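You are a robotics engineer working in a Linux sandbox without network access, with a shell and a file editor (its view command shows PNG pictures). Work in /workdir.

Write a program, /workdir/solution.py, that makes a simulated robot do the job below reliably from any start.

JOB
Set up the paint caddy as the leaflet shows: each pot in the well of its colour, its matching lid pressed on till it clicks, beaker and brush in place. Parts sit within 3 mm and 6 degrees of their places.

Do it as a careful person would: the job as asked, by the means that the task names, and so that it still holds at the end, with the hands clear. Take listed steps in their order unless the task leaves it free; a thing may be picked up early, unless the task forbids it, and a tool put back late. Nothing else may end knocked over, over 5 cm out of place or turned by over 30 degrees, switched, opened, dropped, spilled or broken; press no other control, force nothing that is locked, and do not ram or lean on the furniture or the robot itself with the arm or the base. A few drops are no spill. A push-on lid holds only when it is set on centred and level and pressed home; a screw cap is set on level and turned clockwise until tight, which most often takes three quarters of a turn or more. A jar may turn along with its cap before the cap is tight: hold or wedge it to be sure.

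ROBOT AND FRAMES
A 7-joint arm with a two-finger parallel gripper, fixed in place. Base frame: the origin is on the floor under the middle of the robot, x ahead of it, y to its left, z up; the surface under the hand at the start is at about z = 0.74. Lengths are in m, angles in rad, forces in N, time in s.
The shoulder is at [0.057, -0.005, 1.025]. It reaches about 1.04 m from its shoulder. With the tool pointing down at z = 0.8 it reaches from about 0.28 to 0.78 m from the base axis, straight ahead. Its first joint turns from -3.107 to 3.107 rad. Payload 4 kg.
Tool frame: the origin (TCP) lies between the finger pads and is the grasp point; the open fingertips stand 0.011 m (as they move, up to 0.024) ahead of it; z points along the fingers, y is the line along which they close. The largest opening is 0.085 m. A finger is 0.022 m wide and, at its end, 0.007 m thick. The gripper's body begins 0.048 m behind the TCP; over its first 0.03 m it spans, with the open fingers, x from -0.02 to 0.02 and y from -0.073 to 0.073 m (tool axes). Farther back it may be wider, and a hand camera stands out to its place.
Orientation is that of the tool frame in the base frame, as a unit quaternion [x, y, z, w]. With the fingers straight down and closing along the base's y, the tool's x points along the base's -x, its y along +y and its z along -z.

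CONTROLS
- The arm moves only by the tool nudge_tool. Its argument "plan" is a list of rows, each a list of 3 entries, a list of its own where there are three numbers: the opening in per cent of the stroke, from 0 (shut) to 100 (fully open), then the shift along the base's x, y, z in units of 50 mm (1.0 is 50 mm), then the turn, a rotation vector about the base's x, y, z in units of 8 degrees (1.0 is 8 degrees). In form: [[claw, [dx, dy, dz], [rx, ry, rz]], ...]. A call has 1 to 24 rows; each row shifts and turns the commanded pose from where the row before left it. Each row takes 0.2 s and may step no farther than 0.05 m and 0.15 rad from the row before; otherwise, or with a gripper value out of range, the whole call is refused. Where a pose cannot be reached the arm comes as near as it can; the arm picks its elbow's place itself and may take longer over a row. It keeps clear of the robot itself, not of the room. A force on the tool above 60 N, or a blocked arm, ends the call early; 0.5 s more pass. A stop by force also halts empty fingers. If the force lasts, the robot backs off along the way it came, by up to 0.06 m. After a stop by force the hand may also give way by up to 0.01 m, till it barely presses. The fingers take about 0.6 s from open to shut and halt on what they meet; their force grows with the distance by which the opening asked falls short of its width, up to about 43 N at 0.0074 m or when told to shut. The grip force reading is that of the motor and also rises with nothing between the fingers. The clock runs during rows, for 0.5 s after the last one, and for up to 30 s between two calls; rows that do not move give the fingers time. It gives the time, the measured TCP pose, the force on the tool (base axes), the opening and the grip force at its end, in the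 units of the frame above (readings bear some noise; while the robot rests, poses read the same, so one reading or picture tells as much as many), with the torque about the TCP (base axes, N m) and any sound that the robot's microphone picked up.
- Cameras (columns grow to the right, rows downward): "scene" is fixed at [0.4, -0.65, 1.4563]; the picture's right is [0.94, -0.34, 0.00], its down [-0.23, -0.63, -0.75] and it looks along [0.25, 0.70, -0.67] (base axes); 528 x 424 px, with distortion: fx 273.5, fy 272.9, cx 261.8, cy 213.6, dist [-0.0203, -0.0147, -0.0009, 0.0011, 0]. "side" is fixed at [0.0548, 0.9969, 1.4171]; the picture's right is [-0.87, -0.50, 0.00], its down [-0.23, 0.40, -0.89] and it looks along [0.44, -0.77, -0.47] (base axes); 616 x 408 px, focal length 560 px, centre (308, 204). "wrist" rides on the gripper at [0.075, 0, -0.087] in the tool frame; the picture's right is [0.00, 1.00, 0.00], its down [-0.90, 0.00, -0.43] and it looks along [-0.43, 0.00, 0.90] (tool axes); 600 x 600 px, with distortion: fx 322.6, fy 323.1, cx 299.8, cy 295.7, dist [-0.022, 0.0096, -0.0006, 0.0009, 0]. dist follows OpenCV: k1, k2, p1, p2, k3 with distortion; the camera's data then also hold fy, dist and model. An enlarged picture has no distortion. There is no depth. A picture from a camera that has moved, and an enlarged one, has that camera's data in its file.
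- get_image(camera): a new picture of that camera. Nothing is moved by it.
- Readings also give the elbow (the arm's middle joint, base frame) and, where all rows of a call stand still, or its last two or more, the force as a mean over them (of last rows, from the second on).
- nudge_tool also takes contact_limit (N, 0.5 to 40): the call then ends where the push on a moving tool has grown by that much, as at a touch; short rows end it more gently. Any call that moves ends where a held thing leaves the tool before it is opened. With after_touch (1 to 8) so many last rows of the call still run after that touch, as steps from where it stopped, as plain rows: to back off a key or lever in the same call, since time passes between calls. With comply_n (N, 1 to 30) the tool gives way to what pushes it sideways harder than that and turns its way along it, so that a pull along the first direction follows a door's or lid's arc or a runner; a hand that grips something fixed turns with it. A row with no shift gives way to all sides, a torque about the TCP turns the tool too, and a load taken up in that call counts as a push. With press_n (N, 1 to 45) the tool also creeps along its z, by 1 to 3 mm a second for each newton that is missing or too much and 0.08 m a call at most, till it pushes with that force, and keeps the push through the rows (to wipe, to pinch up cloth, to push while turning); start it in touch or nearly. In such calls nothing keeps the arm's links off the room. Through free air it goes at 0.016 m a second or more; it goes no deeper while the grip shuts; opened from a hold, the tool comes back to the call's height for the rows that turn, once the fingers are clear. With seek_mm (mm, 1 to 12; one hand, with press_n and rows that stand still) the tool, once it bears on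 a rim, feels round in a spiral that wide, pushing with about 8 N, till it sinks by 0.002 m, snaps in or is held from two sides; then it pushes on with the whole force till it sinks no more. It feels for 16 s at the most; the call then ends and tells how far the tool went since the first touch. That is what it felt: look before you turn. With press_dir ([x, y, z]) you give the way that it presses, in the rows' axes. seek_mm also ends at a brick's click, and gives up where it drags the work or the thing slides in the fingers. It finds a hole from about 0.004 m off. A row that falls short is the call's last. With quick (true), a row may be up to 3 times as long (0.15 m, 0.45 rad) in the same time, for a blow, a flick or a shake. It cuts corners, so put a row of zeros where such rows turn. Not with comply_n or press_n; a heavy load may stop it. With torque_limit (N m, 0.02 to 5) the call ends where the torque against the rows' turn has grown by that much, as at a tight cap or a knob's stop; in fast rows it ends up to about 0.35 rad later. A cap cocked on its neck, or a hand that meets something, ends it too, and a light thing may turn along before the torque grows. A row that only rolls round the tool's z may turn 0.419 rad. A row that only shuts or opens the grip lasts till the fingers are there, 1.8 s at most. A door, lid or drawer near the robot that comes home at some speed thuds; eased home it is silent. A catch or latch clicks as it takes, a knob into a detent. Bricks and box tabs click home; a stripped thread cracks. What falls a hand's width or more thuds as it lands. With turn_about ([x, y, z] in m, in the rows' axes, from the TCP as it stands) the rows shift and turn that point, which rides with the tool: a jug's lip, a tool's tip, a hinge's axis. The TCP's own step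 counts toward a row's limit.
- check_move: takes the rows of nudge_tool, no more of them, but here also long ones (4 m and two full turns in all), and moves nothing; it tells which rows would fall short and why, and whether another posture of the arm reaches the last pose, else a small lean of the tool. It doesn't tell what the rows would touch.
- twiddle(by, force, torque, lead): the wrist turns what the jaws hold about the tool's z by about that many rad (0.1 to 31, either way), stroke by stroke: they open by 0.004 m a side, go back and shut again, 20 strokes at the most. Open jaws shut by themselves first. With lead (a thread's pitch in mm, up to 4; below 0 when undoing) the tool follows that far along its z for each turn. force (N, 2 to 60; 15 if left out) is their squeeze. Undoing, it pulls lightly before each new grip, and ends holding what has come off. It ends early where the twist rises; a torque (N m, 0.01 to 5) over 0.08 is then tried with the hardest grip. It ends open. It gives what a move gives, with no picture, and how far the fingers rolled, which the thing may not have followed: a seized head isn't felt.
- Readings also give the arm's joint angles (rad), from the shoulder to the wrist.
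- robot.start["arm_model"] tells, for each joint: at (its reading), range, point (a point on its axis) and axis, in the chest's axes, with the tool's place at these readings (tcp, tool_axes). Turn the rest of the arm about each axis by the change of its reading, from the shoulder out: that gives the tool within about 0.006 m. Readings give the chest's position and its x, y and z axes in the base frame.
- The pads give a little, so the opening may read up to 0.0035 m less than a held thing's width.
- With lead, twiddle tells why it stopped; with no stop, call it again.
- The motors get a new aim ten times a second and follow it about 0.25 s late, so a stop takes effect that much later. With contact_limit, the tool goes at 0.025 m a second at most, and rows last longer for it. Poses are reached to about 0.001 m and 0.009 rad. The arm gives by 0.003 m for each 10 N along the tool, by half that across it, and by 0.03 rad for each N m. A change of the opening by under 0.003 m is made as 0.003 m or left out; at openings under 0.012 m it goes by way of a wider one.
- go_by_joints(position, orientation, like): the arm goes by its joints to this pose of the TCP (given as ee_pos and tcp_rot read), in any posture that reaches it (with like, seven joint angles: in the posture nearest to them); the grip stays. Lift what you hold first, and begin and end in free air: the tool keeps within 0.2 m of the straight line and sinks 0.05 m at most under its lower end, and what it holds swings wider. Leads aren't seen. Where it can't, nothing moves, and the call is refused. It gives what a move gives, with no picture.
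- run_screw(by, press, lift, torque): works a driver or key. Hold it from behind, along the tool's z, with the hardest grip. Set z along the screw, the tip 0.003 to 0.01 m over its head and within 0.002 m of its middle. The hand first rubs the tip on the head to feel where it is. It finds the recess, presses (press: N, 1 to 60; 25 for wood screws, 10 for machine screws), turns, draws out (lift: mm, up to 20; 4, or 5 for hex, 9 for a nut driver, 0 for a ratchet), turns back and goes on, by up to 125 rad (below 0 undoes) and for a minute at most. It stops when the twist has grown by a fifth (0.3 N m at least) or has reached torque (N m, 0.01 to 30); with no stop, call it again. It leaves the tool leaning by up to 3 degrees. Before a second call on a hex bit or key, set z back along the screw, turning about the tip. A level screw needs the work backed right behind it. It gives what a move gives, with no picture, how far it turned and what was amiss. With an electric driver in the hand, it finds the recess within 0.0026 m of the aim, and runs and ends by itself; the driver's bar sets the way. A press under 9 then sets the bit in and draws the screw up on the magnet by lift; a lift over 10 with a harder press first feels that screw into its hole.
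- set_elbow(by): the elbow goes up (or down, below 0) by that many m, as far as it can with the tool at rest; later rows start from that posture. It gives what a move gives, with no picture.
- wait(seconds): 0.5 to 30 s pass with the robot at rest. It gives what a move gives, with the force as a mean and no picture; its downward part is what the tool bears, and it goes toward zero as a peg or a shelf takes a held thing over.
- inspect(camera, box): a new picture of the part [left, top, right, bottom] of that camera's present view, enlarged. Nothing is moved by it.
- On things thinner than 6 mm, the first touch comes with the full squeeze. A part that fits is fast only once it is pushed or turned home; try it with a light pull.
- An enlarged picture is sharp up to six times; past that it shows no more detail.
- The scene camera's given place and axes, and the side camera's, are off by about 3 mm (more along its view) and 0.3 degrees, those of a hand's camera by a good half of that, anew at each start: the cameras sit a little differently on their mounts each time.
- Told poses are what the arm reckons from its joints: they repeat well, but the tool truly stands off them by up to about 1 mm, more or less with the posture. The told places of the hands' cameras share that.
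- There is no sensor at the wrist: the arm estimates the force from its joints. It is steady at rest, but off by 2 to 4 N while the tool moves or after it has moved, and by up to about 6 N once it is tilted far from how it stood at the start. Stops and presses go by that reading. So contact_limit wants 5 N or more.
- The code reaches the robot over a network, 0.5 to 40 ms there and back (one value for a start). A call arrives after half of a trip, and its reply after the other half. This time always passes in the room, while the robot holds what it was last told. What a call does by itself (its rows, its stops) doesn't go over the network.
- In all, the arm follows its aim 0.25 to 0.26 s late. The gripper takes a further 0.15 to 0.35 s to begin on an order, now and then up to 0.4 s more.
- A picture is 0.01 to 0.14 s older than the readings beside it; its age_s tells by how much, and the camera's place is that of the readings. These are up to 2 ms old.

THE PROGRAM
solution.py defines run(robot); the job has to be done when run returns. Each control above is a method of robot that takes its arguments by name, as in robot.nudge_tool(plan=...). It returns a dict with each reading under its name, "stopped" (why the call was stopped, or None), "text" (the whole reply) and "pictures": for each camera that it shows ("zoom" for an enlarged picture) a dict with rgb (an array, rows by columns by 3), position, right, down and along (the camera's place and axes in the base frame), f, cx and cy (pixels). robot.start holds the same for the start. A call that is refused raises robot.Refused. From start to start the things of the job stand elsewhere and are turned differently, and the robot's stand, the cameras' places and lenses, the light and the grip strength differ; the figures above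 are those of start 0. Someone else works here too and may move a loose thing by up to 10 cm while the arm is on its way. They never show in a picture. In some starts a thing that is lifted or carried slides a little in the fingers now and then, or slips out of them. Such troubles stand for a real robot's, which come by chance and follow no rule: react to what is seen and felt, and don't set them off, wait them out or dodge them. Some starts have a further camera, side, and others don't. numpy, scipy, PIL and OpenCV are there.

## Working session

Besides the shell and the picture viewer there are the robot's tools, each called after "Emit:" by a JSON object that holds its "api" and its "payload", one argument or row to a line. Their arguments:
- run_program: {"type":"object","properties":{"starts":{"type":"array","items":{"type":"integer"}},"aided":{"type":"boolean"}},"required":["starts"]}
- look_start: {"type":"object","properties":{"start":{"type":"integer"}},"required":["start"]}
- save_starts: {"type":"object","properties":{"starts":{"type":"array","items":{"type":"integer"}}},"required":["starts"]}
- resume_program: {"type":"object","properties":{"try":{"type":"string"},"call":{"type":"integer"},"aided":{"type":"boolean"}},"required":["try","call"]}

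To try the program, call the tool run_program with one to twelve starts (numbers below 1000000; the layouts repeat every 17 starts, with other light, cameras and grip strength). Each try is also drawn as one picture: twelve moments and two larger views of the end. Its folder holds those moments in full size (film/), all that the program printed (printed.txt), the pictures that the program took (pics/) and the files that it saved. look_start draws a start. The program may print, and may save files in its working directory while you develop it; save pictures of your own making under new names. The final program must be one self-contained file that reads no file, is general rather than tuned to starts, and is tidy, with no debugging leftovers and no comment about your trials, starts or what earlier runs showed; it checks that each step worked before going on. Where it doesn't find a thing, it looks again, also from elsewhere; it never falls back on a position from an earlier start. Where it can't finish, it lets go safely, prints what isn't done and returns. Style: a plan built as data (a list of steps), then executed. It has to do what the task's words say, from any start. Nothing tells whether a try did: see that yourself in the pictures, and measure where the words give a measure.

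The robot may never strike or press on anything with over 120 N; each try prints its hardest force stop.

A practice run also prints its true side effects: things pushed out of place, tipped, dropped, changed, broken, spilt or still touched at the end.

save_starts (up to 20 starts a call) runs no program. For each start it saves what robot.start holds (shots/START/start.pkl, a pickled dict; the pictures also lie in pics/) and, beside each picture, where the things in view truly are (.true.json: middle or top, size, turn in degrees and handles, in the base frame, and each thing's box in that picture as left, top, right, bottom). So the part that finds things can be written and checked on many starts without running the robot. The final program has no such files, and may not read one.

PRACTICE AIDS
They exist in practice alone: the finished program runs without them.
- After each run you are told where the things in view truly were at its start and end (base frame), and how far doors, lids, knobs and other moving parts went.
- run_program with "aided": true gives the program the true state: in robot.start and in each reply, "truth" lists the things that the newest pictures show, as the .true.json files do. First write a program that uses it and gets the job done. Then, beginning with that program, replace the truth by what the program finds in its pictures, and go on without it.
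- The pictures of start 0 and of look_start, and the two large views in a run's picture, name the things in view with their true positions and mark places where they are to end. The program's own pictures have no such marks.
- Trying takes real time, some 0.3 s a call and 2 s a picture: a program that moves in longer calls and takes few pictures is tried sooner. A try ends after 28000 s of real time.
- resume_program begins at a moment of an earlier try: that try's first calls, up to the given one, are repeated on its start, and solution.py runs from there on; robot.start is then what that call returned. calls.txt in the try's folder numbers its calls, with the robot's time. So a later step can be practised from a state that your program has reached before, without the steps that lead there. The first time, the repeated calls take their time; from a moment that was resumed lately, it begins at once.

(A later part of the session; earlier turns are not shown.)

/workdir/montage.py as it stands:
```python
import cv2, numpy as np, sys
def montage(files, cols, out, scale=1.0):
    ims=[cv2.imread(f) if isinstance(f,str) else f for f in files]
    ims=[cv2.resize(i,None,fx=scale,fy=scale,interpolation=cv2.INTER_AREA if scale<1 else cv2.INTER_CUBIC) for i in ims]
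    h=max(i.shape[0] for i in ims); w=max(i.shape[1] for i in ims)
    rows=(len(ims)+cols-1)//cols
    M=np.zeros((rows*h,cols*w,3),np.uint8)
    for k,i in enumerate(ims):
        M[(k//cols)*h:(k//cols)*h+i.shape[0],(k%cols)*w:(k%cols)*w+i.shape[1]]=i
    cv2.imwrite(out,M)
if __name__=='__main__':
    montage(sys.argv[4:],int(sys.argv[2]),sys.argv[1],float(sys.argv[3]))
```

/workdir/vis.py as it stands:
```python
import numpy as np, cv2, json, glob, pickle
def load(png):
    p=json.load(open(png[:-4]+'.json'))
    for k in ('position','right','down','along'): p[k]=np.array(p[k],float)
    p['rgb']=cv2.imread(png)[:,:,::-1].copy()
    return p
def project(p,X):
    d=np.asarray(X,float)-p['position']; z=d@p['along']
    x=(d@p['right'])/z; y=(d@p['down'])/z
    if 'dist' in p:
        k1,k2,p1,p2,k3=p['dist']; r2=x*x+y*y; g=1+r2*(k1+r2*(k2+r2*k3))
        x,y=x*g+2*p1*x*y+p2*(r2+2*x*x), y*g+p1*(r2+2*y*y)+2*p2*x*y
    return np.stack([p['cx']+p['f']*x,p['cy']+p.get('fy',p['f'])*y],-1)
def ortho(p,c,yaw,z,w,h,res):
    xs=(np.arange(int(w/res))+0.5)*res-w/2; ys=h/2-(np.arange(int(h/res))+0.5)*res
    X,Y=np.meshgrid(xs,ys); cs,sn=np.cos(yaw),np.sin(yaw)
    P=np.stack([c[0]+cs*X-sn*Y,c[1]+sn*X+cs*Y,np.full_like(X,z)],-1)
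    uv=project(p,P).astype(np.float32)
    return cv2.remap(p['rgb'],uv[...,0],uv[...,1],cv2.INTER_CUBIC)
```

View /workdir/v/a.png

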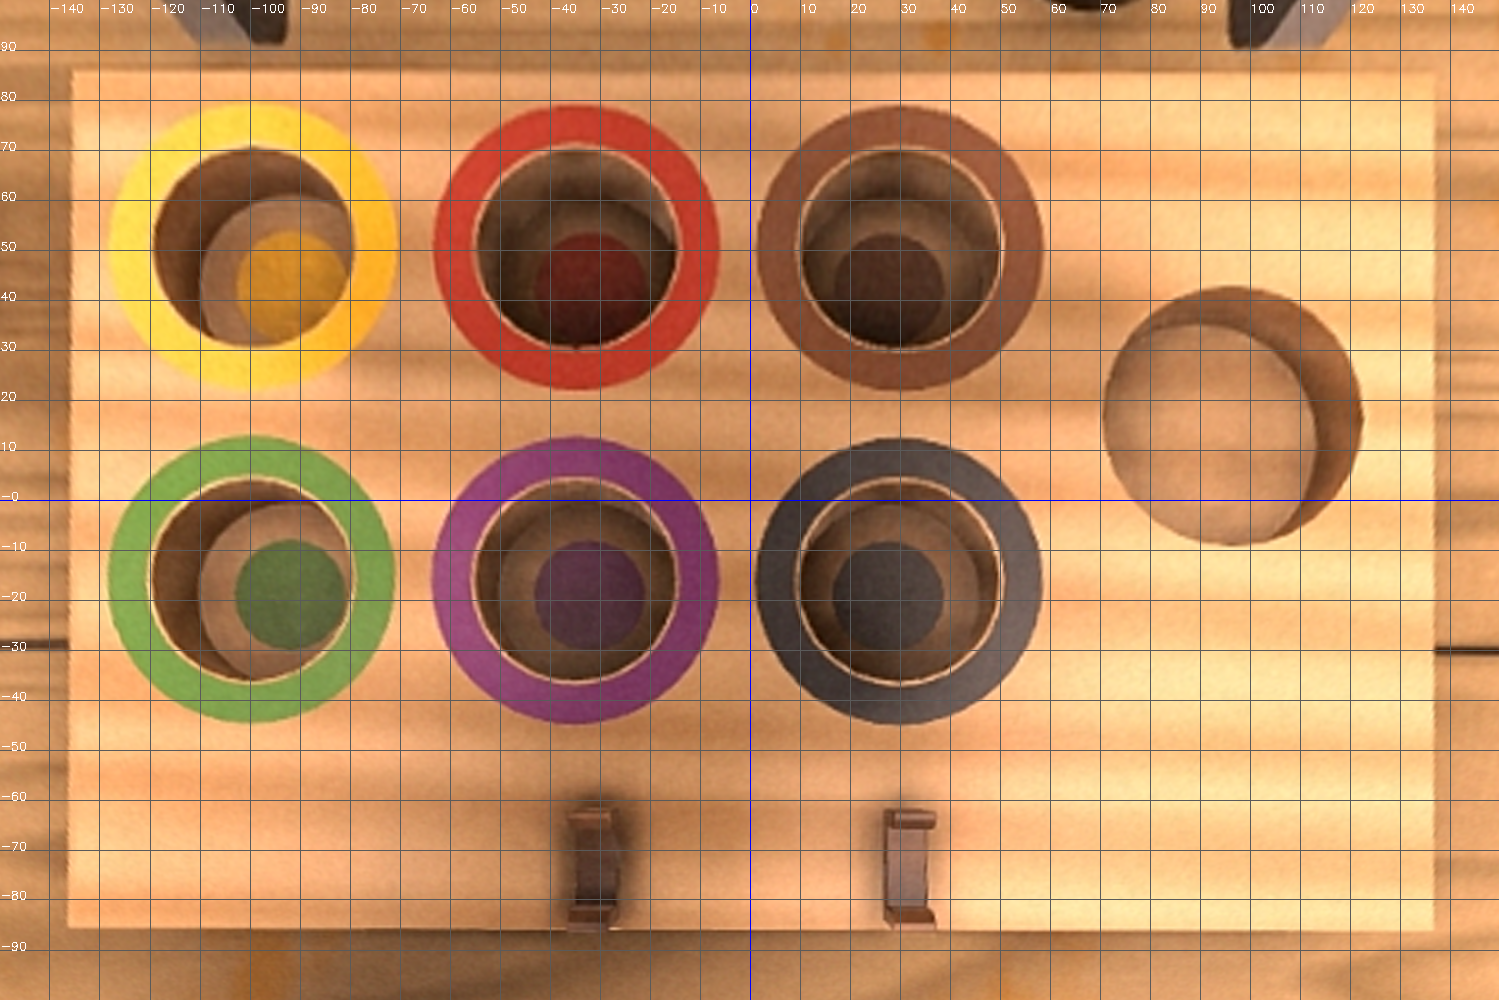

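Emit:
{"api": "look_start", "payload": {
  "start": 2
}}

```text
time: 0.0
ee_pos: [0.51, -0.0072, 1.0677]
tcp_rot: [0.0, 1.0, 0.0, 0.001]
contact_force: [0.0, 0.0, 0.0]
moment: [0.0, 0.0, 0.0]
gripper_width: 0.0851
gripper_force: 0.0
joint angles: [2.332, -0.792, 1.517, 1.407, 0.805, 1.724, 2.461]
elbow: [0.2721, -0.2059, 1.325]
chest position: [0.0001, -0.0, 1.0248]
chest axes: [[1.0, 0.0004, 0.0], [-0.0004, 1.0, 0.0], [0.0, 0.0, 1.0]]
pictures: runs/004_start2/pics/000_scene.png, runs/004_start2/pics/000_wrist.png, runs/004_start2/pics/000_side.png
```

```bash
cd /workdir; python3 montage.py v/a.png 2 1.5 runs/004_start2/pics/000_*.png
python3 - <<'E'
from vis import *
from scipy.optimize import least_squares
from scipy.ndimage import map_coordinates, gaussian_filter
def edges(p,P,N,reach,step=0.0001):
    img=gaussian_filter(p['rgb'].astype(float),(0.7,0.7,0))
    t=np.arange(-reach,reach+1e-9,step)
    uv=project(p,P[:,None]+N[:,None]*t[None,:,None])
    v=np.stack([map_coordinates(img[...,c],[uv[...,1],uv[...,0]],order=3,mode='nearest') for c in range(3)],-1)
    g=np.linalg.norm(np.gradient(v,axis=1),axis=2)
    i=g.argmax(1); ok=(uv[:,0,0]>2)&(uv[:,0,0]<597)&(uv[:,0,1]>2)&(uv[:,0,1]<597)&(i>0)&(i<len(t)-1)
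    return (P+N*t[i][:,None])[ok]
def circ(p,c,r,z,reach):
    a=np.linspace(0,2*np.pi,120,endpoint=False); N=np.stack([np.cos(a),np.sin(a),0*a],1)
    c=np.array(c)
    for it in range(2):
        Q=edges(p,np.array([c[0],c[1],z])+r*N,N,reach)
        if len(Q)<60: return None
        s=least_squares(lambda q:np.linalg.norm(Q[:,:2]-q[:2],axis=1)-q[2],[c[0],c[1],r],loss='cauchy',f_scale=0.0002)
        c=s.x[:2]; r=s.x[2]
    return s.x
for f in ('002_wrist','004_wrist','005_zoom'):
    p=load(f'runs/003_start13/pics/{f}.png'); print(f)
    for (x,y,r,z,re) in [(x,y,0.0285,0.772,0.003) for y in (0.05,-0.016) for x in (-0.0985,-0.0345,0.0296)]+[(0.0953,0.0167,0.0257,0.772,0.002),(-0.0345,-0.016,0.0197,0.772,0.0006),(-0.0345,0.05,0.012,0.754,0.002),(-0.0985,-0.016,0.012,0.754,0.002),(-0.0345,-0.016,0.012,0.754,0.002)]:
        q=circ(p,[0.565+y,0.016-x],r,z,re)
        if q is not None: print(np.round(1000*np.array([0.016-q[1],q[0]-0.565,q[2]]),2))
# leaflet
L=cv2.imread('runs/003_start13/pics/013_zoom.png')
src=np.float32([[58.2,113.5],[410.3,100],[416,324.5],[63.7,333.7]])
dst=np.float32([[135,-85],[-135,-85],[-135,85],[135,85]])
dst=np.stack([(dst[:,0]+150)*5,(100-dst[:,1])*5],1).astype(np.float32)
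o=cv2.warpPerspective(L,cv2.getPerspectiveTransform(src,dst),(1500,1000),flags=cv2.INTER_CUBIC)
for x in np.arange(-0.14,0.15,0.01):
    u=int(round((x+0.15)/0.0002)); cv2.line(o,(u,0),(u,1000),(255,0,0) if abs(x)<1e-6 else (90,90,90),1); cv2.putText(o,f'{x*1000:.0f}',(u,12),0,0.4,(0,0,0))
for y in np.arange(-0.09,0.1,0.01):
    v=int(round((0.1-y)/0.0002)); cv2.line(o,(0,v),(1500,v),(255,0,0) if abs(y)<1e-6 else (90,90,90),1); cv2.putText(o,f'{y*1000:.0f}',(0,v),0,0.4,(0,0,0))
cv2.imwrite('v/b.png',o)
E
```

```text
002_wrist
[-98.88  49.36  28.46]
[-34.68  49.16  28.44]
[29.4  49.01 28.42]
[-99.16 -16.83  28.48]
[-34.95 -16.94  28.48]
[ 29.21 -17.08  28.42]
[95.29 15.79 25.79]
[-34.89  49.28  11.66]
[-99.14 -16.84  11.87]
[-34.95 -17.08  11.92]
004_wrist
[-98.47  49.75  28.43]
[-34.34  49.56  28.39]
[29.77 49.37 28.39]
[-98.79 -16.31  28.47]
[-34.6  -16.47  28.47]
[ 29.57 -16.64  28.45]
[95.61 16.06 25.78]
[-34.59 -16.56  19.68]
[-34.27  49.23  12.02]
[-98.69 -16.46  11.94]
[-34.56 -16.58  11.86]
005_zoom
[-98.64  49.97  28.45]
[-34.54  49.72  28.45]
[29.59 49.53 28.44]
[-34.77 -16.34  28.51]
[ 29.42 -16.52  28.48]
[95.42 16.2  25.81]
[-34.77 -16.39  19.89]
[-34.48  49.38  12.07]
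[-98.9  -16.27  11.93]
[-34.77 -16.43  11.92]
```

View /workdir/v/a.png

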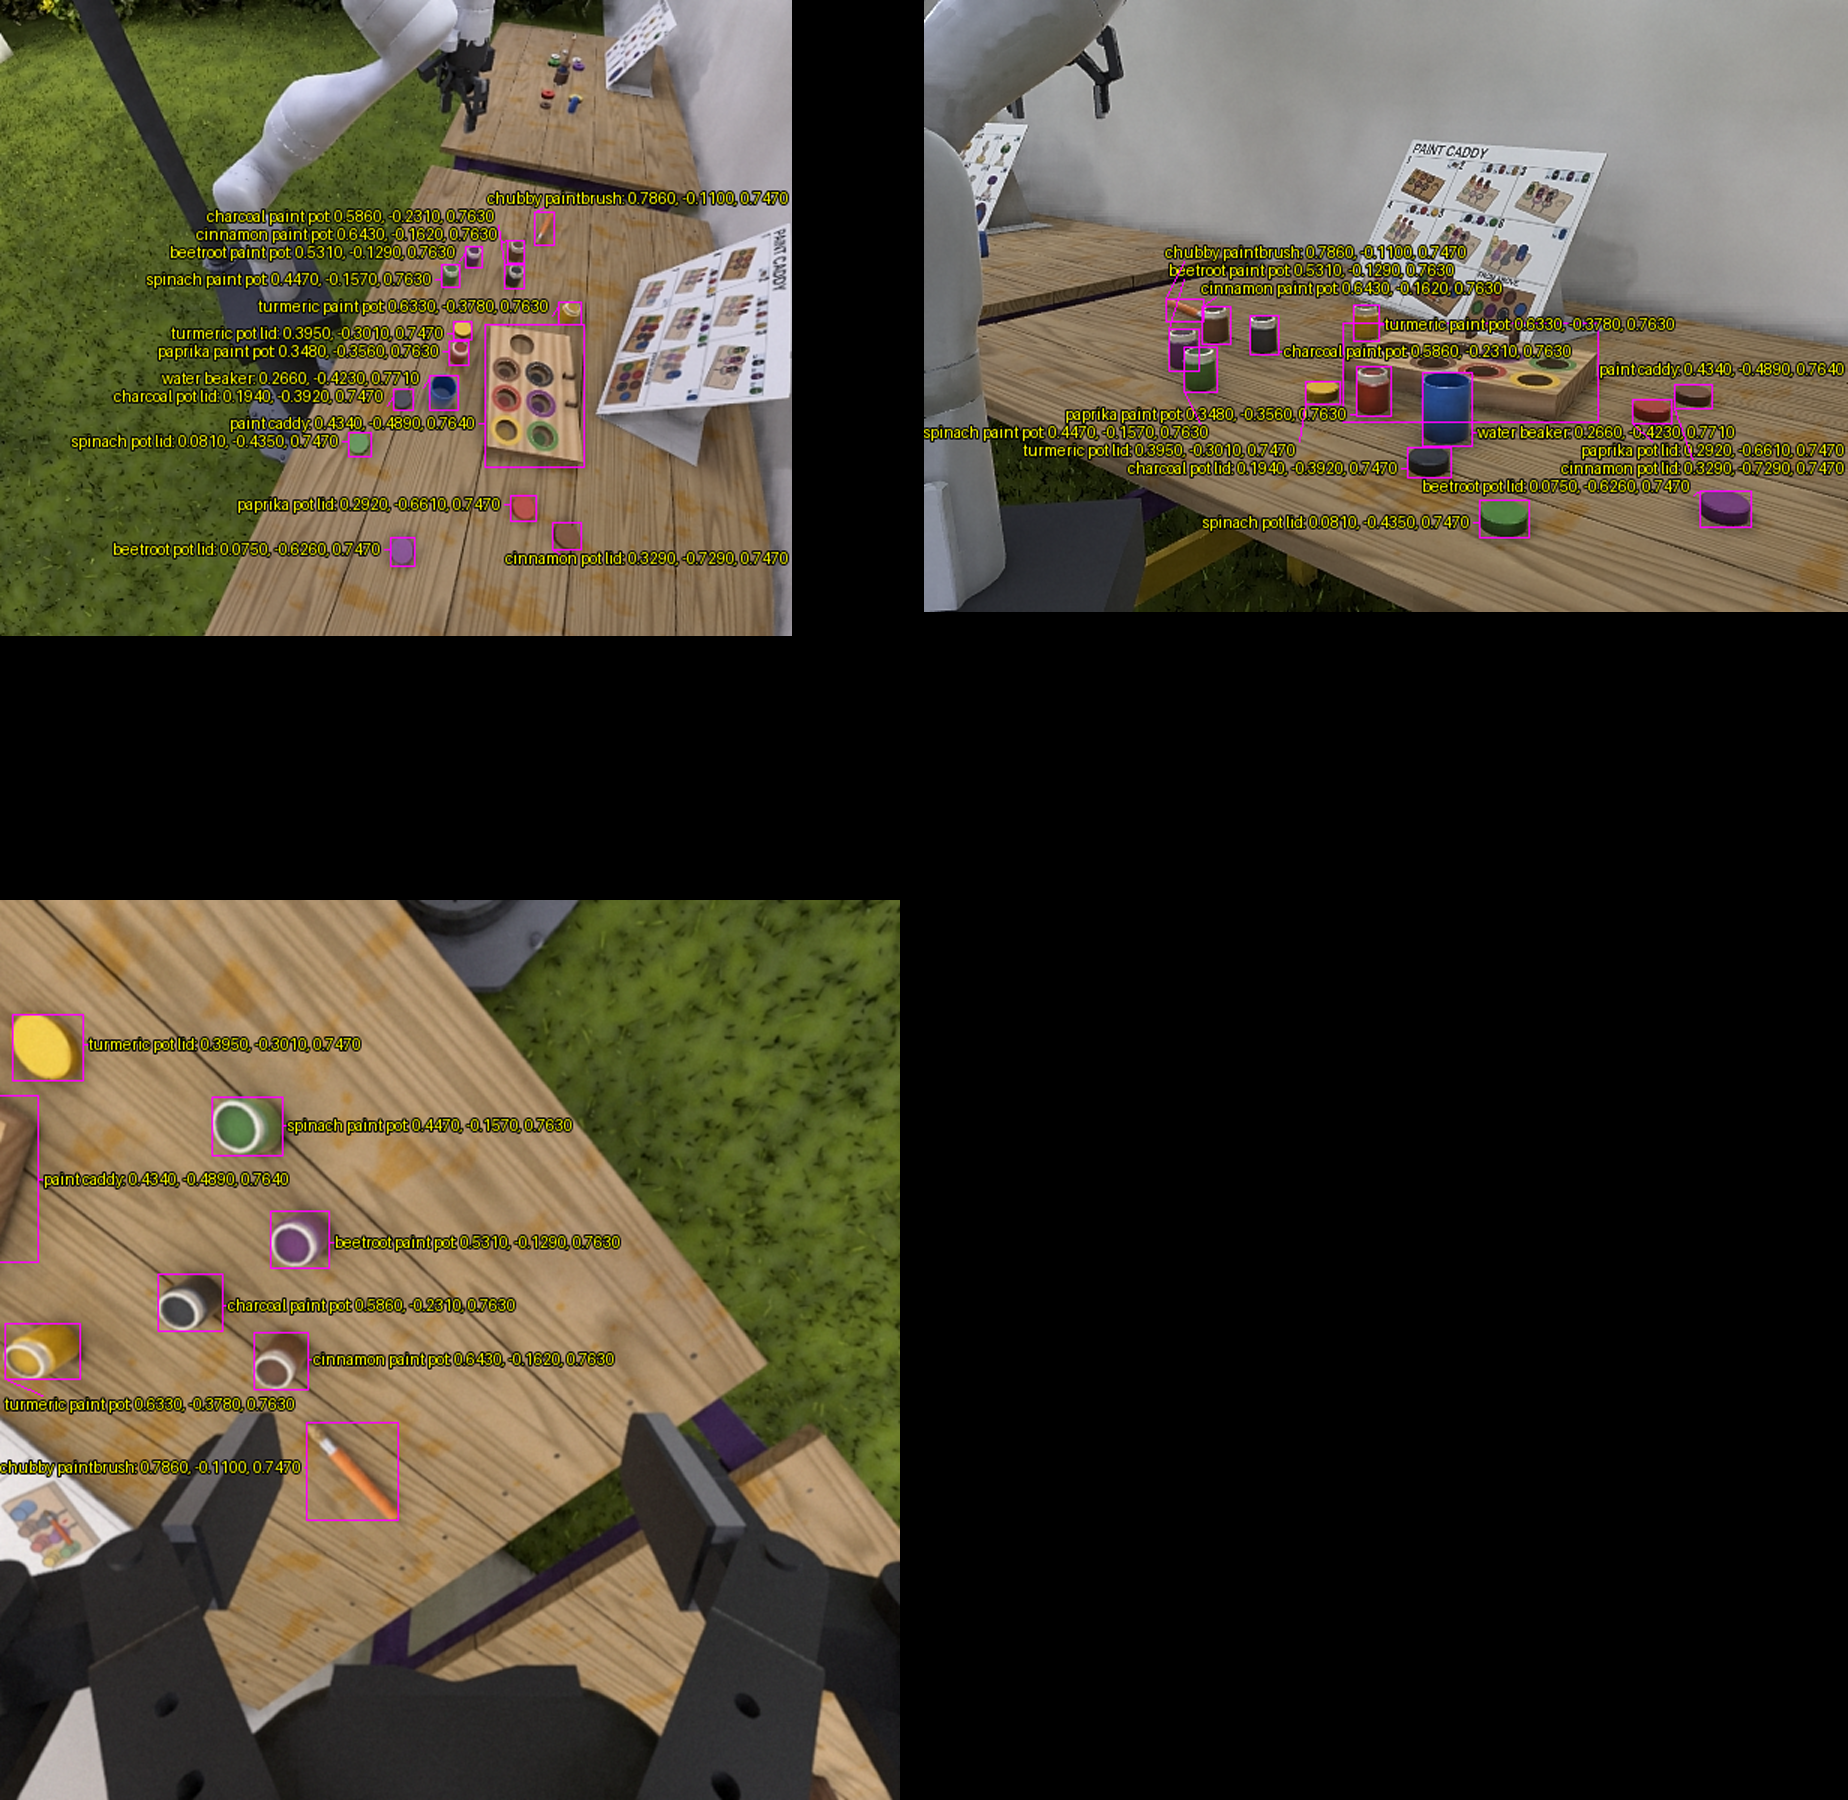

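View /workdir/v/b.png

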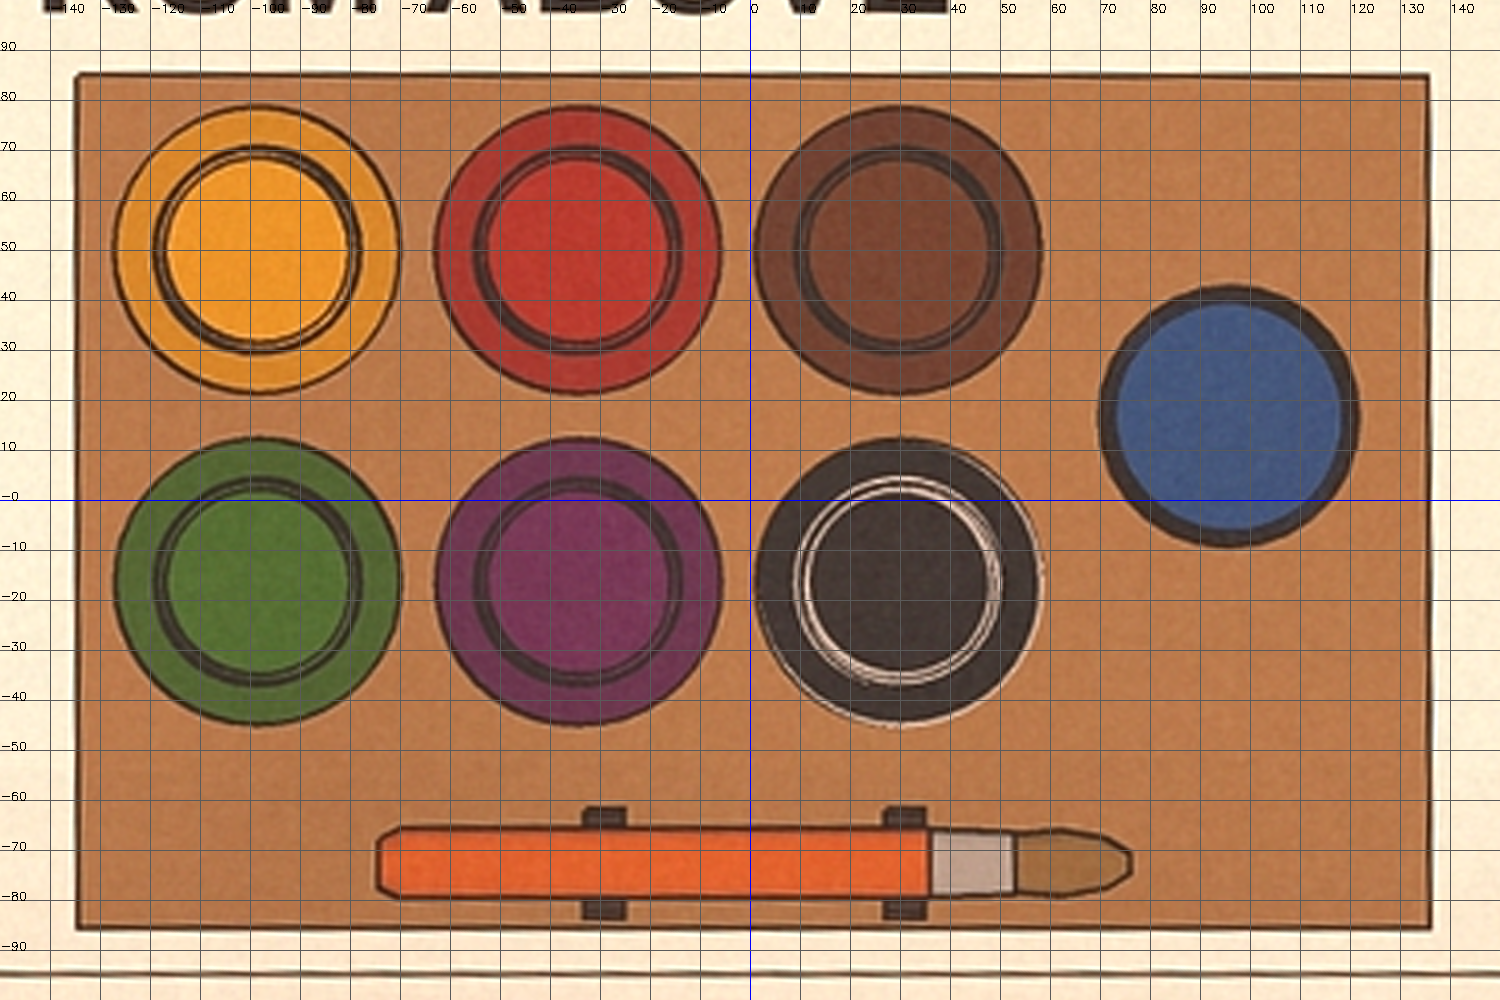

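```bash
cd /workdir; cat > probe_lib.py <<'E'
import numpy as np, json, pickle, time
from scipy.spatial.transform import Rotation as Rot
np.set_printoptions(precision=4,suppress=True,linewidth=160)
def frame(psi,tau=0.0):
    c,s=np.cos(psi),np.sin(psi)
    x=np.array([np.cos(tau)*c,np.cos(tau)*s,np.sin(tau)]); z=np.array([np.sin(tau)*c,np.sin(tau)*s,-np.cos(tau)])
    return Rot.from_matrix(np.stack([x,np.cross(z,x),z],1))
def brief(r):
    extra={k:v for k,v in r.items() if k not in ('text','truth','pictures','chest position','chest axes','elbow','joint angles',"joints allow a turn about the tool's z of",'moment') and v is not None}
    return ' '.join(f'{k}={v}' for k,v in extra.items())
class Arm:
    def __init__(s,robot):
        s.r=robot; s.last=robot.start; s.p=np.array(robot.start['ee_pos']); s.R=Rot.from_quat(robot.start['tcp_rot']); s.claw=100
    def sync(s,r):
        s.last=r; s.p=np.array(r['ee_pos']); s.R=Rot.from_quat(r['tcp_rot'])
    def go(s,p,R=None,claw=None,step=0.04,hold=0,**kw):
        R=s.R if R is None else R
        if claw is not None: s.claw=claw
        d=np.array(p)-s.p; w=(R*s.R.inv()).as_rotvec()
        n=max(1,int(np.ceil(max(np.linalg.norm(d)/step,np.linalg.norm(w)/0.14))))
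        rows=[[s.claw,list(d/n/0.05),list(np.degrees(w)/n/8)]]*n+[[s.claw,[0,0,0],[0,0,0]]]*hold
        for i in range(0,len(rows),24):
            s.last=s.r.nudge_tool(plan=rows[i:i+24],**kw)
        s.p=np.array(p,float); s.R=R
        print('go',s.p,'err',1000*(np.array(s.last['ee_pos'])-s.p),np.degrees((Rot.from_quat(s.last['tcp_rot'])*R.inv()).as_rotvec()).round(2),brief(s.last))
        if s.last['stopped']: s.sync(s.last)
        return s.last
def proj(p,X):
    d=np.array(X)-p['position']; z=d@p['along']
    return np.array([p['cx']+p['f']*(d@p['right'])/z, p['cy']+p['f']*(d@p['down'])/z])
def zoom_at(robot,pic,X,half,cam='wrist'):
    u,v=proj(pic,X)
    return robot.inspect(camera=cam,box=[int(u-half),int(v-half*(1 if cam=='wrist' else 0.7)),int(u+half),int(v+half*(1 if cam=='wrist' else 0.7))])
def truth(r,*names):
    for t in r['truth']:
        if any(n in t['name'] for n in names): print('   TRUE',t)
E
cat probe_lib.py > solution.py; cat >> solution.py <<'E'
def run(robot):
    T={t['name']:np.array(t['centre']) for t in robot.start['truth']}
    side=robot.start['pictures']['side']
    a=Arm(robot)
    t0=time.time()
    r=robot.go_by_joints(position=[0.5,0,1.0],orientation=list(frame(0).as_quat()),like=[0,0.5,0,1.4,0,1.3,0]); print(r['text'],time.time()-t0); a.sync(r)
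    P=T['paprika paint pot']
    a.go([P[0],P[1],0.86],frame(0.3),70)
    a.go(a.p,hold=3)
    for k in range(3): a.go(a.p+[0.0003,0,0])
    for k in range(3): a.go(a.p+[0,0.0003,0])
    for k in range(3): a.go(a.p+[-0.0003,-0.0003,0])
    robot.get_image(camera='wrist')
    a.go([P[0],P[1],0.783])
    zoom_at(robot,side,[P[0],P[1],0.78],50,'side')
    a.go(a.p,claw=0)
    robot.get_image(camera='wrist')
    robot.inspect(camera='wrist',box=[200,260,400,460])
    zoom_at(robot,side,[P[0],P[1],0.78],50,'side')
    a.go(a.p+[0,0,0.085])
    W=np.array([0.565+0.05,0.016+0.035])
    a.go([W[0],W[1],0.868],frame(0.0))
    a.go([W[0],W[1],0.825])
    r=robot.get_image(camera='wrist'); truth(r,'paprika paint')
    zoom_at(robot,side,[W[0],W[1],0.8],50,'side')
    a.go([W[0],W[1],0.793],step=0.005,contact_limit=8)
    print(a.last['text'])
    r=robot.get_image(camera='wrist'); truth(r,'paprika paint')
    a.go(a.p,claw=58)
    a.go(a.p+[0,0,0.06])
    r=robot.get_image(camera='wrist'); truth(r,'paprika paint')
    L=T['paprika pot lid']
    a.go([L[0],L[1],0.86],frame(-0.3),65)
    a.go([L[0],L[1],0.80])
    robot.get_image(camera='wrist')
    a.go([L[0],L[1],0.764])
    a.go(a.p,claw=0)
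    robot.get_image(camera='wrist')
    robot.inspect(camera='wrist',box=[200,260,400,460])
    zoom_at(robot,side,[L[0],L[1],0.76],50,'side')
    a.go(a.p+[0,0,0.085])
    a.go([W[0],W[1],0.85],frame(0.0))
    a.go([W[0],W[1],0.832])
    r=robot.get_image(camera='wrist'); truth(r,'paprika')
    zoom_at(robot,side,[W[0],W[1],0.8],50,'side')
    for k in range(22):
        r=a.go(a.p-[0,0,0.001 if k else 0.006],hold=2)
        if abs(r['contact_force'][2])>35: break
    r=robot.get_image(camera='wrist'); truth(r,'paprika')
    zoom_at(robot,side,[W[0],W[1],0.8],50,'side')
    a.go(a.p+[0,0,0.008])
    a.go(a.p,claw=60)
    a.go(a.p+[0,0,0.06])
    r=robot.get_image(camera='wrist'); truth(r,'paprika')
    zoom_at(robot,side,[W[0],W[1],0.8],50,'side')
E
```

```text
(no output)
```

Emit:
{"api": "run_program", "payload": {
  "starts": [13],
  "aided": true
}}

```text
start 13: the program ran to its end; ended at 74 s after 71 calls; force stops 0; side effects: none; picture: runs/005_start13/film.png
truly, at the start (base frame, m): paint caddy middle [0.565, 0.016, 0.764], turned -90.0 degrees; turmeric paint pot middle [0.62, 0.211, 0.763], turned -7.0 degrees; paprika paint pot middle [0.337, 0.2, 0.763], turned -136.0 degrees; cinnamon paint pot middle [0.503, 0.383, 0.763], turned 142.0 degrees; spinach paint pot middle [0.422, 0.108, 0.763], turned 173.0 degrees; beetroot paint pot middle [0.403, 0.201, 0.763], turned 99.0 degrees; charcoal paint pot middle [0.748, 0.419, 0.763], turned -103.0 degrees; water beaker middle [0.728, 0.118, 0.771], turned 127.0 degrees; chubby paintbrush middle [0.741, 0.269, 0.747], turned 130.0 degrees; turmeric pot lid middle [0.702, -0.328, 0.747], turned -31.0 degrees; paprika pot lid middle [0.525, -0.192, 0.747], turned 169.0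 degrees; cinnamon pot lid middle [0.734, -0.156, 0.747], turned -28.0 degrees; spinach pot lid middle [0.584, -0.408, 0.747], turned -21.0 degrees; beetroot pot lid middle [0.635, -0.234, 0.747], turned -136.0 degrees; charcoal pot lid middle [0.705, -0.06, 0.747], turned -160.0 degrees; leaflet middle [0.899, -0.041, 0.873], turned -86.0 degrees
truly, at the end (base frame, m): paint caddy middle [0.565, 0.016, 0.764], turned -90.0 degrees; turmeric paint pot middle [0.62, 0.211, 0.763], turned -7.0 degrees; paprika paint pot middle [0.616, 0.051, 0.777], turned -153.0 degrees; cinnamon paint pot middle [0.503, 0.383, 0.763], turned 142.0 degrees; spinach paint pot middle [0.422, 0.108, 0.763], turned 173.0 degrees; beetroot paint pot middle [0.403, 0.201, 0.763], turned 99.0 degrees; charcoal paint pot middle [0.748, 0.419, 0.763], turned -103.0 degrees; water beaker middle [0.728, 0.118, 0.771], turned 127.0 degrees; chubby paintbrush middle [0.741, 0.269, 0.747], turned 130.0 degrees; turmeric pot lid middle [0.702, -0.328, 0.747], turned -31.0 degrees; paprika pot lid middle [0.616, 0.05, 0.8], turned -172.0 degrees; cinnamon pot lid middle [0.734, -0.156, 0.747], turned -28.0 degrees; spinach pot lid middle [0.584, -0.408, 0.747], turned -21.0 degrees; beetroot pot lid middle [0.635, -0.234, 0.747], turned -136.0 degrees; charcoal pot lid middle [0.705, -0.06, 0.747], turned -160.0 degrees; leaflet middle [0.899, -0.041, 0.873], turned -86.0 degrees
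1 0.809] err [ 1.9 -0.1  6.8] [-0.11 -0.57 -0.23] time=65.6 ee_pos=[0.6169, 0.0509, 0.8158] tcp_rot=[1.0, -0.002, 0.005, 0.001] contact_force=[-2.2, -2.8, 13.1] mean force=[-2.22, -2.87, 13.27] gripper_width=0.0395 gripper_force=26.5
go [0.615 0.051 0.808] err [ 2.2 -0.   7.8] [-0.11 -0.57 -0.23] time=66.8 ee_pos=[0.6172, 0.051, 0.8158] tcp_rot=[1.0, -0.002, 0.005, 0.001] contact_force=[-2.6, -3.0, 14.8] mean force=[-2.73, -3.0, 14.77] gripper_width=0.0395 gripper_force=26.3
go [0.615 0.051 0.807] err [2.4 0.1 8.6] [-0.11 -0.69 -0.23] time=67.9 ee_pos=[0.6174, 0.0511, 0.8156] tcp_rot=[1.0, -0.002, 0.006, 0.001] contact_force=[-3.3, -3.0, 16.1] mean force=[-3.3, -3.1, 16.15] gripper_width=0.0395 gripper_force=27.5
go [0.615 0.051 0.806] err [2.5 0.1 8.5] [-0.11 -0.8  -0.23] time=69.0 ee_pos=[0.6175, 0.0511, 0.8145] tcp_rot=[1.0, -0.002, 0.007, 0.001] contact_force=[-2.6, -2.4, 16.1] mean force=[-2.72, -2.46, 16.24] gripper_width=0.0395 gripper_force=27.2
go [0.615 0.051 0.805] err [ 2.6 -0.1  8.7] [ 0.   -0.8  -0.23] time=70.2 ee_pos=[0.6176, 0.0509, 0.8137] tcp_rot=[1.0, -0.002, 0.007, 0.0] contact_force=[-2.8, -2.3, 15.3] mean force=[-2.85, -2.27, 15.6] gripper_width=0.0395 gripper_force=26.2
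   TRUE {'name': 'paprika paint pot', 'centre': [0.616, 0.051, 0.777], 'size': [0.038, 0.038, 0.046], 'yaw': -153.0, 'tilt': 0, 'foot_top_z': [0.754, 0.8]}
   TRUE {'name': 'paprika pot lid', 'centre': [0.616, 0.051, 0.799], 'size': [0.04, 0.04, 0.014], 'yaw': -172.0, 'tilt': 0, 'foot_top_z': [0.792, 0.806]}
go [0.615 0.051 0.813] err [ 2.1 -0.3  0.8] [-0.11 -0.57 -0.11] time=71.0 ee_pos=[0.6171, 0.0507, 0.8138] tcp_rot=[1.0, -0.001, 0.005, 0.001] contact_force=[0.1, -1.8, 4.8] gripper_width=0.0395 gripper_force=25.5
go [0.615 0.051 0.813] err [ 2.1 -0.3  0.8] [-0.11 -0.57 -0.11] time=72.6 ee_pos=[0.6171, 0.0507, 0.8138] tcp_rot=[1.0, -0.001, 0.005, 0.001] contact_force=[-0.9, -2.2, -0.2] mean force=[-0.87, -2.22, 0.09] gripper_width=0.0514 gripper_force=0.0
go [0.615 0.051 0.873] err [ 0.9 -0.9 -1.2] [ 0.   -0.23 -0.23] time=73.5 ee_pos=[0.6159, 0.0501, 0.8718] tcp_rot=[1.0, -0.002, 0.002, 0.0] contact_force=[-1.7, -1.2, 0.7] gripper_width=0.0514 gripper_force=0.1
   TRUE {'name': 'paprika paint pot', 'centre': [0.616, 0.051, 0.777], 'size': [0.038, 0.038, 0.046], 'yaw': -153.0, 'tilt': 0, 'foot_top_z': [0.754, 0.8]}
   TRUE {'name': 'paprika pot lid', 'centre': [0.616, 0.05, 0.8], 'size': [0.04, 0.04, 0.014], 'yaw': -172.0, 'tilt': 0, 'foot_top_z': [0.793, 0.806]}
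```

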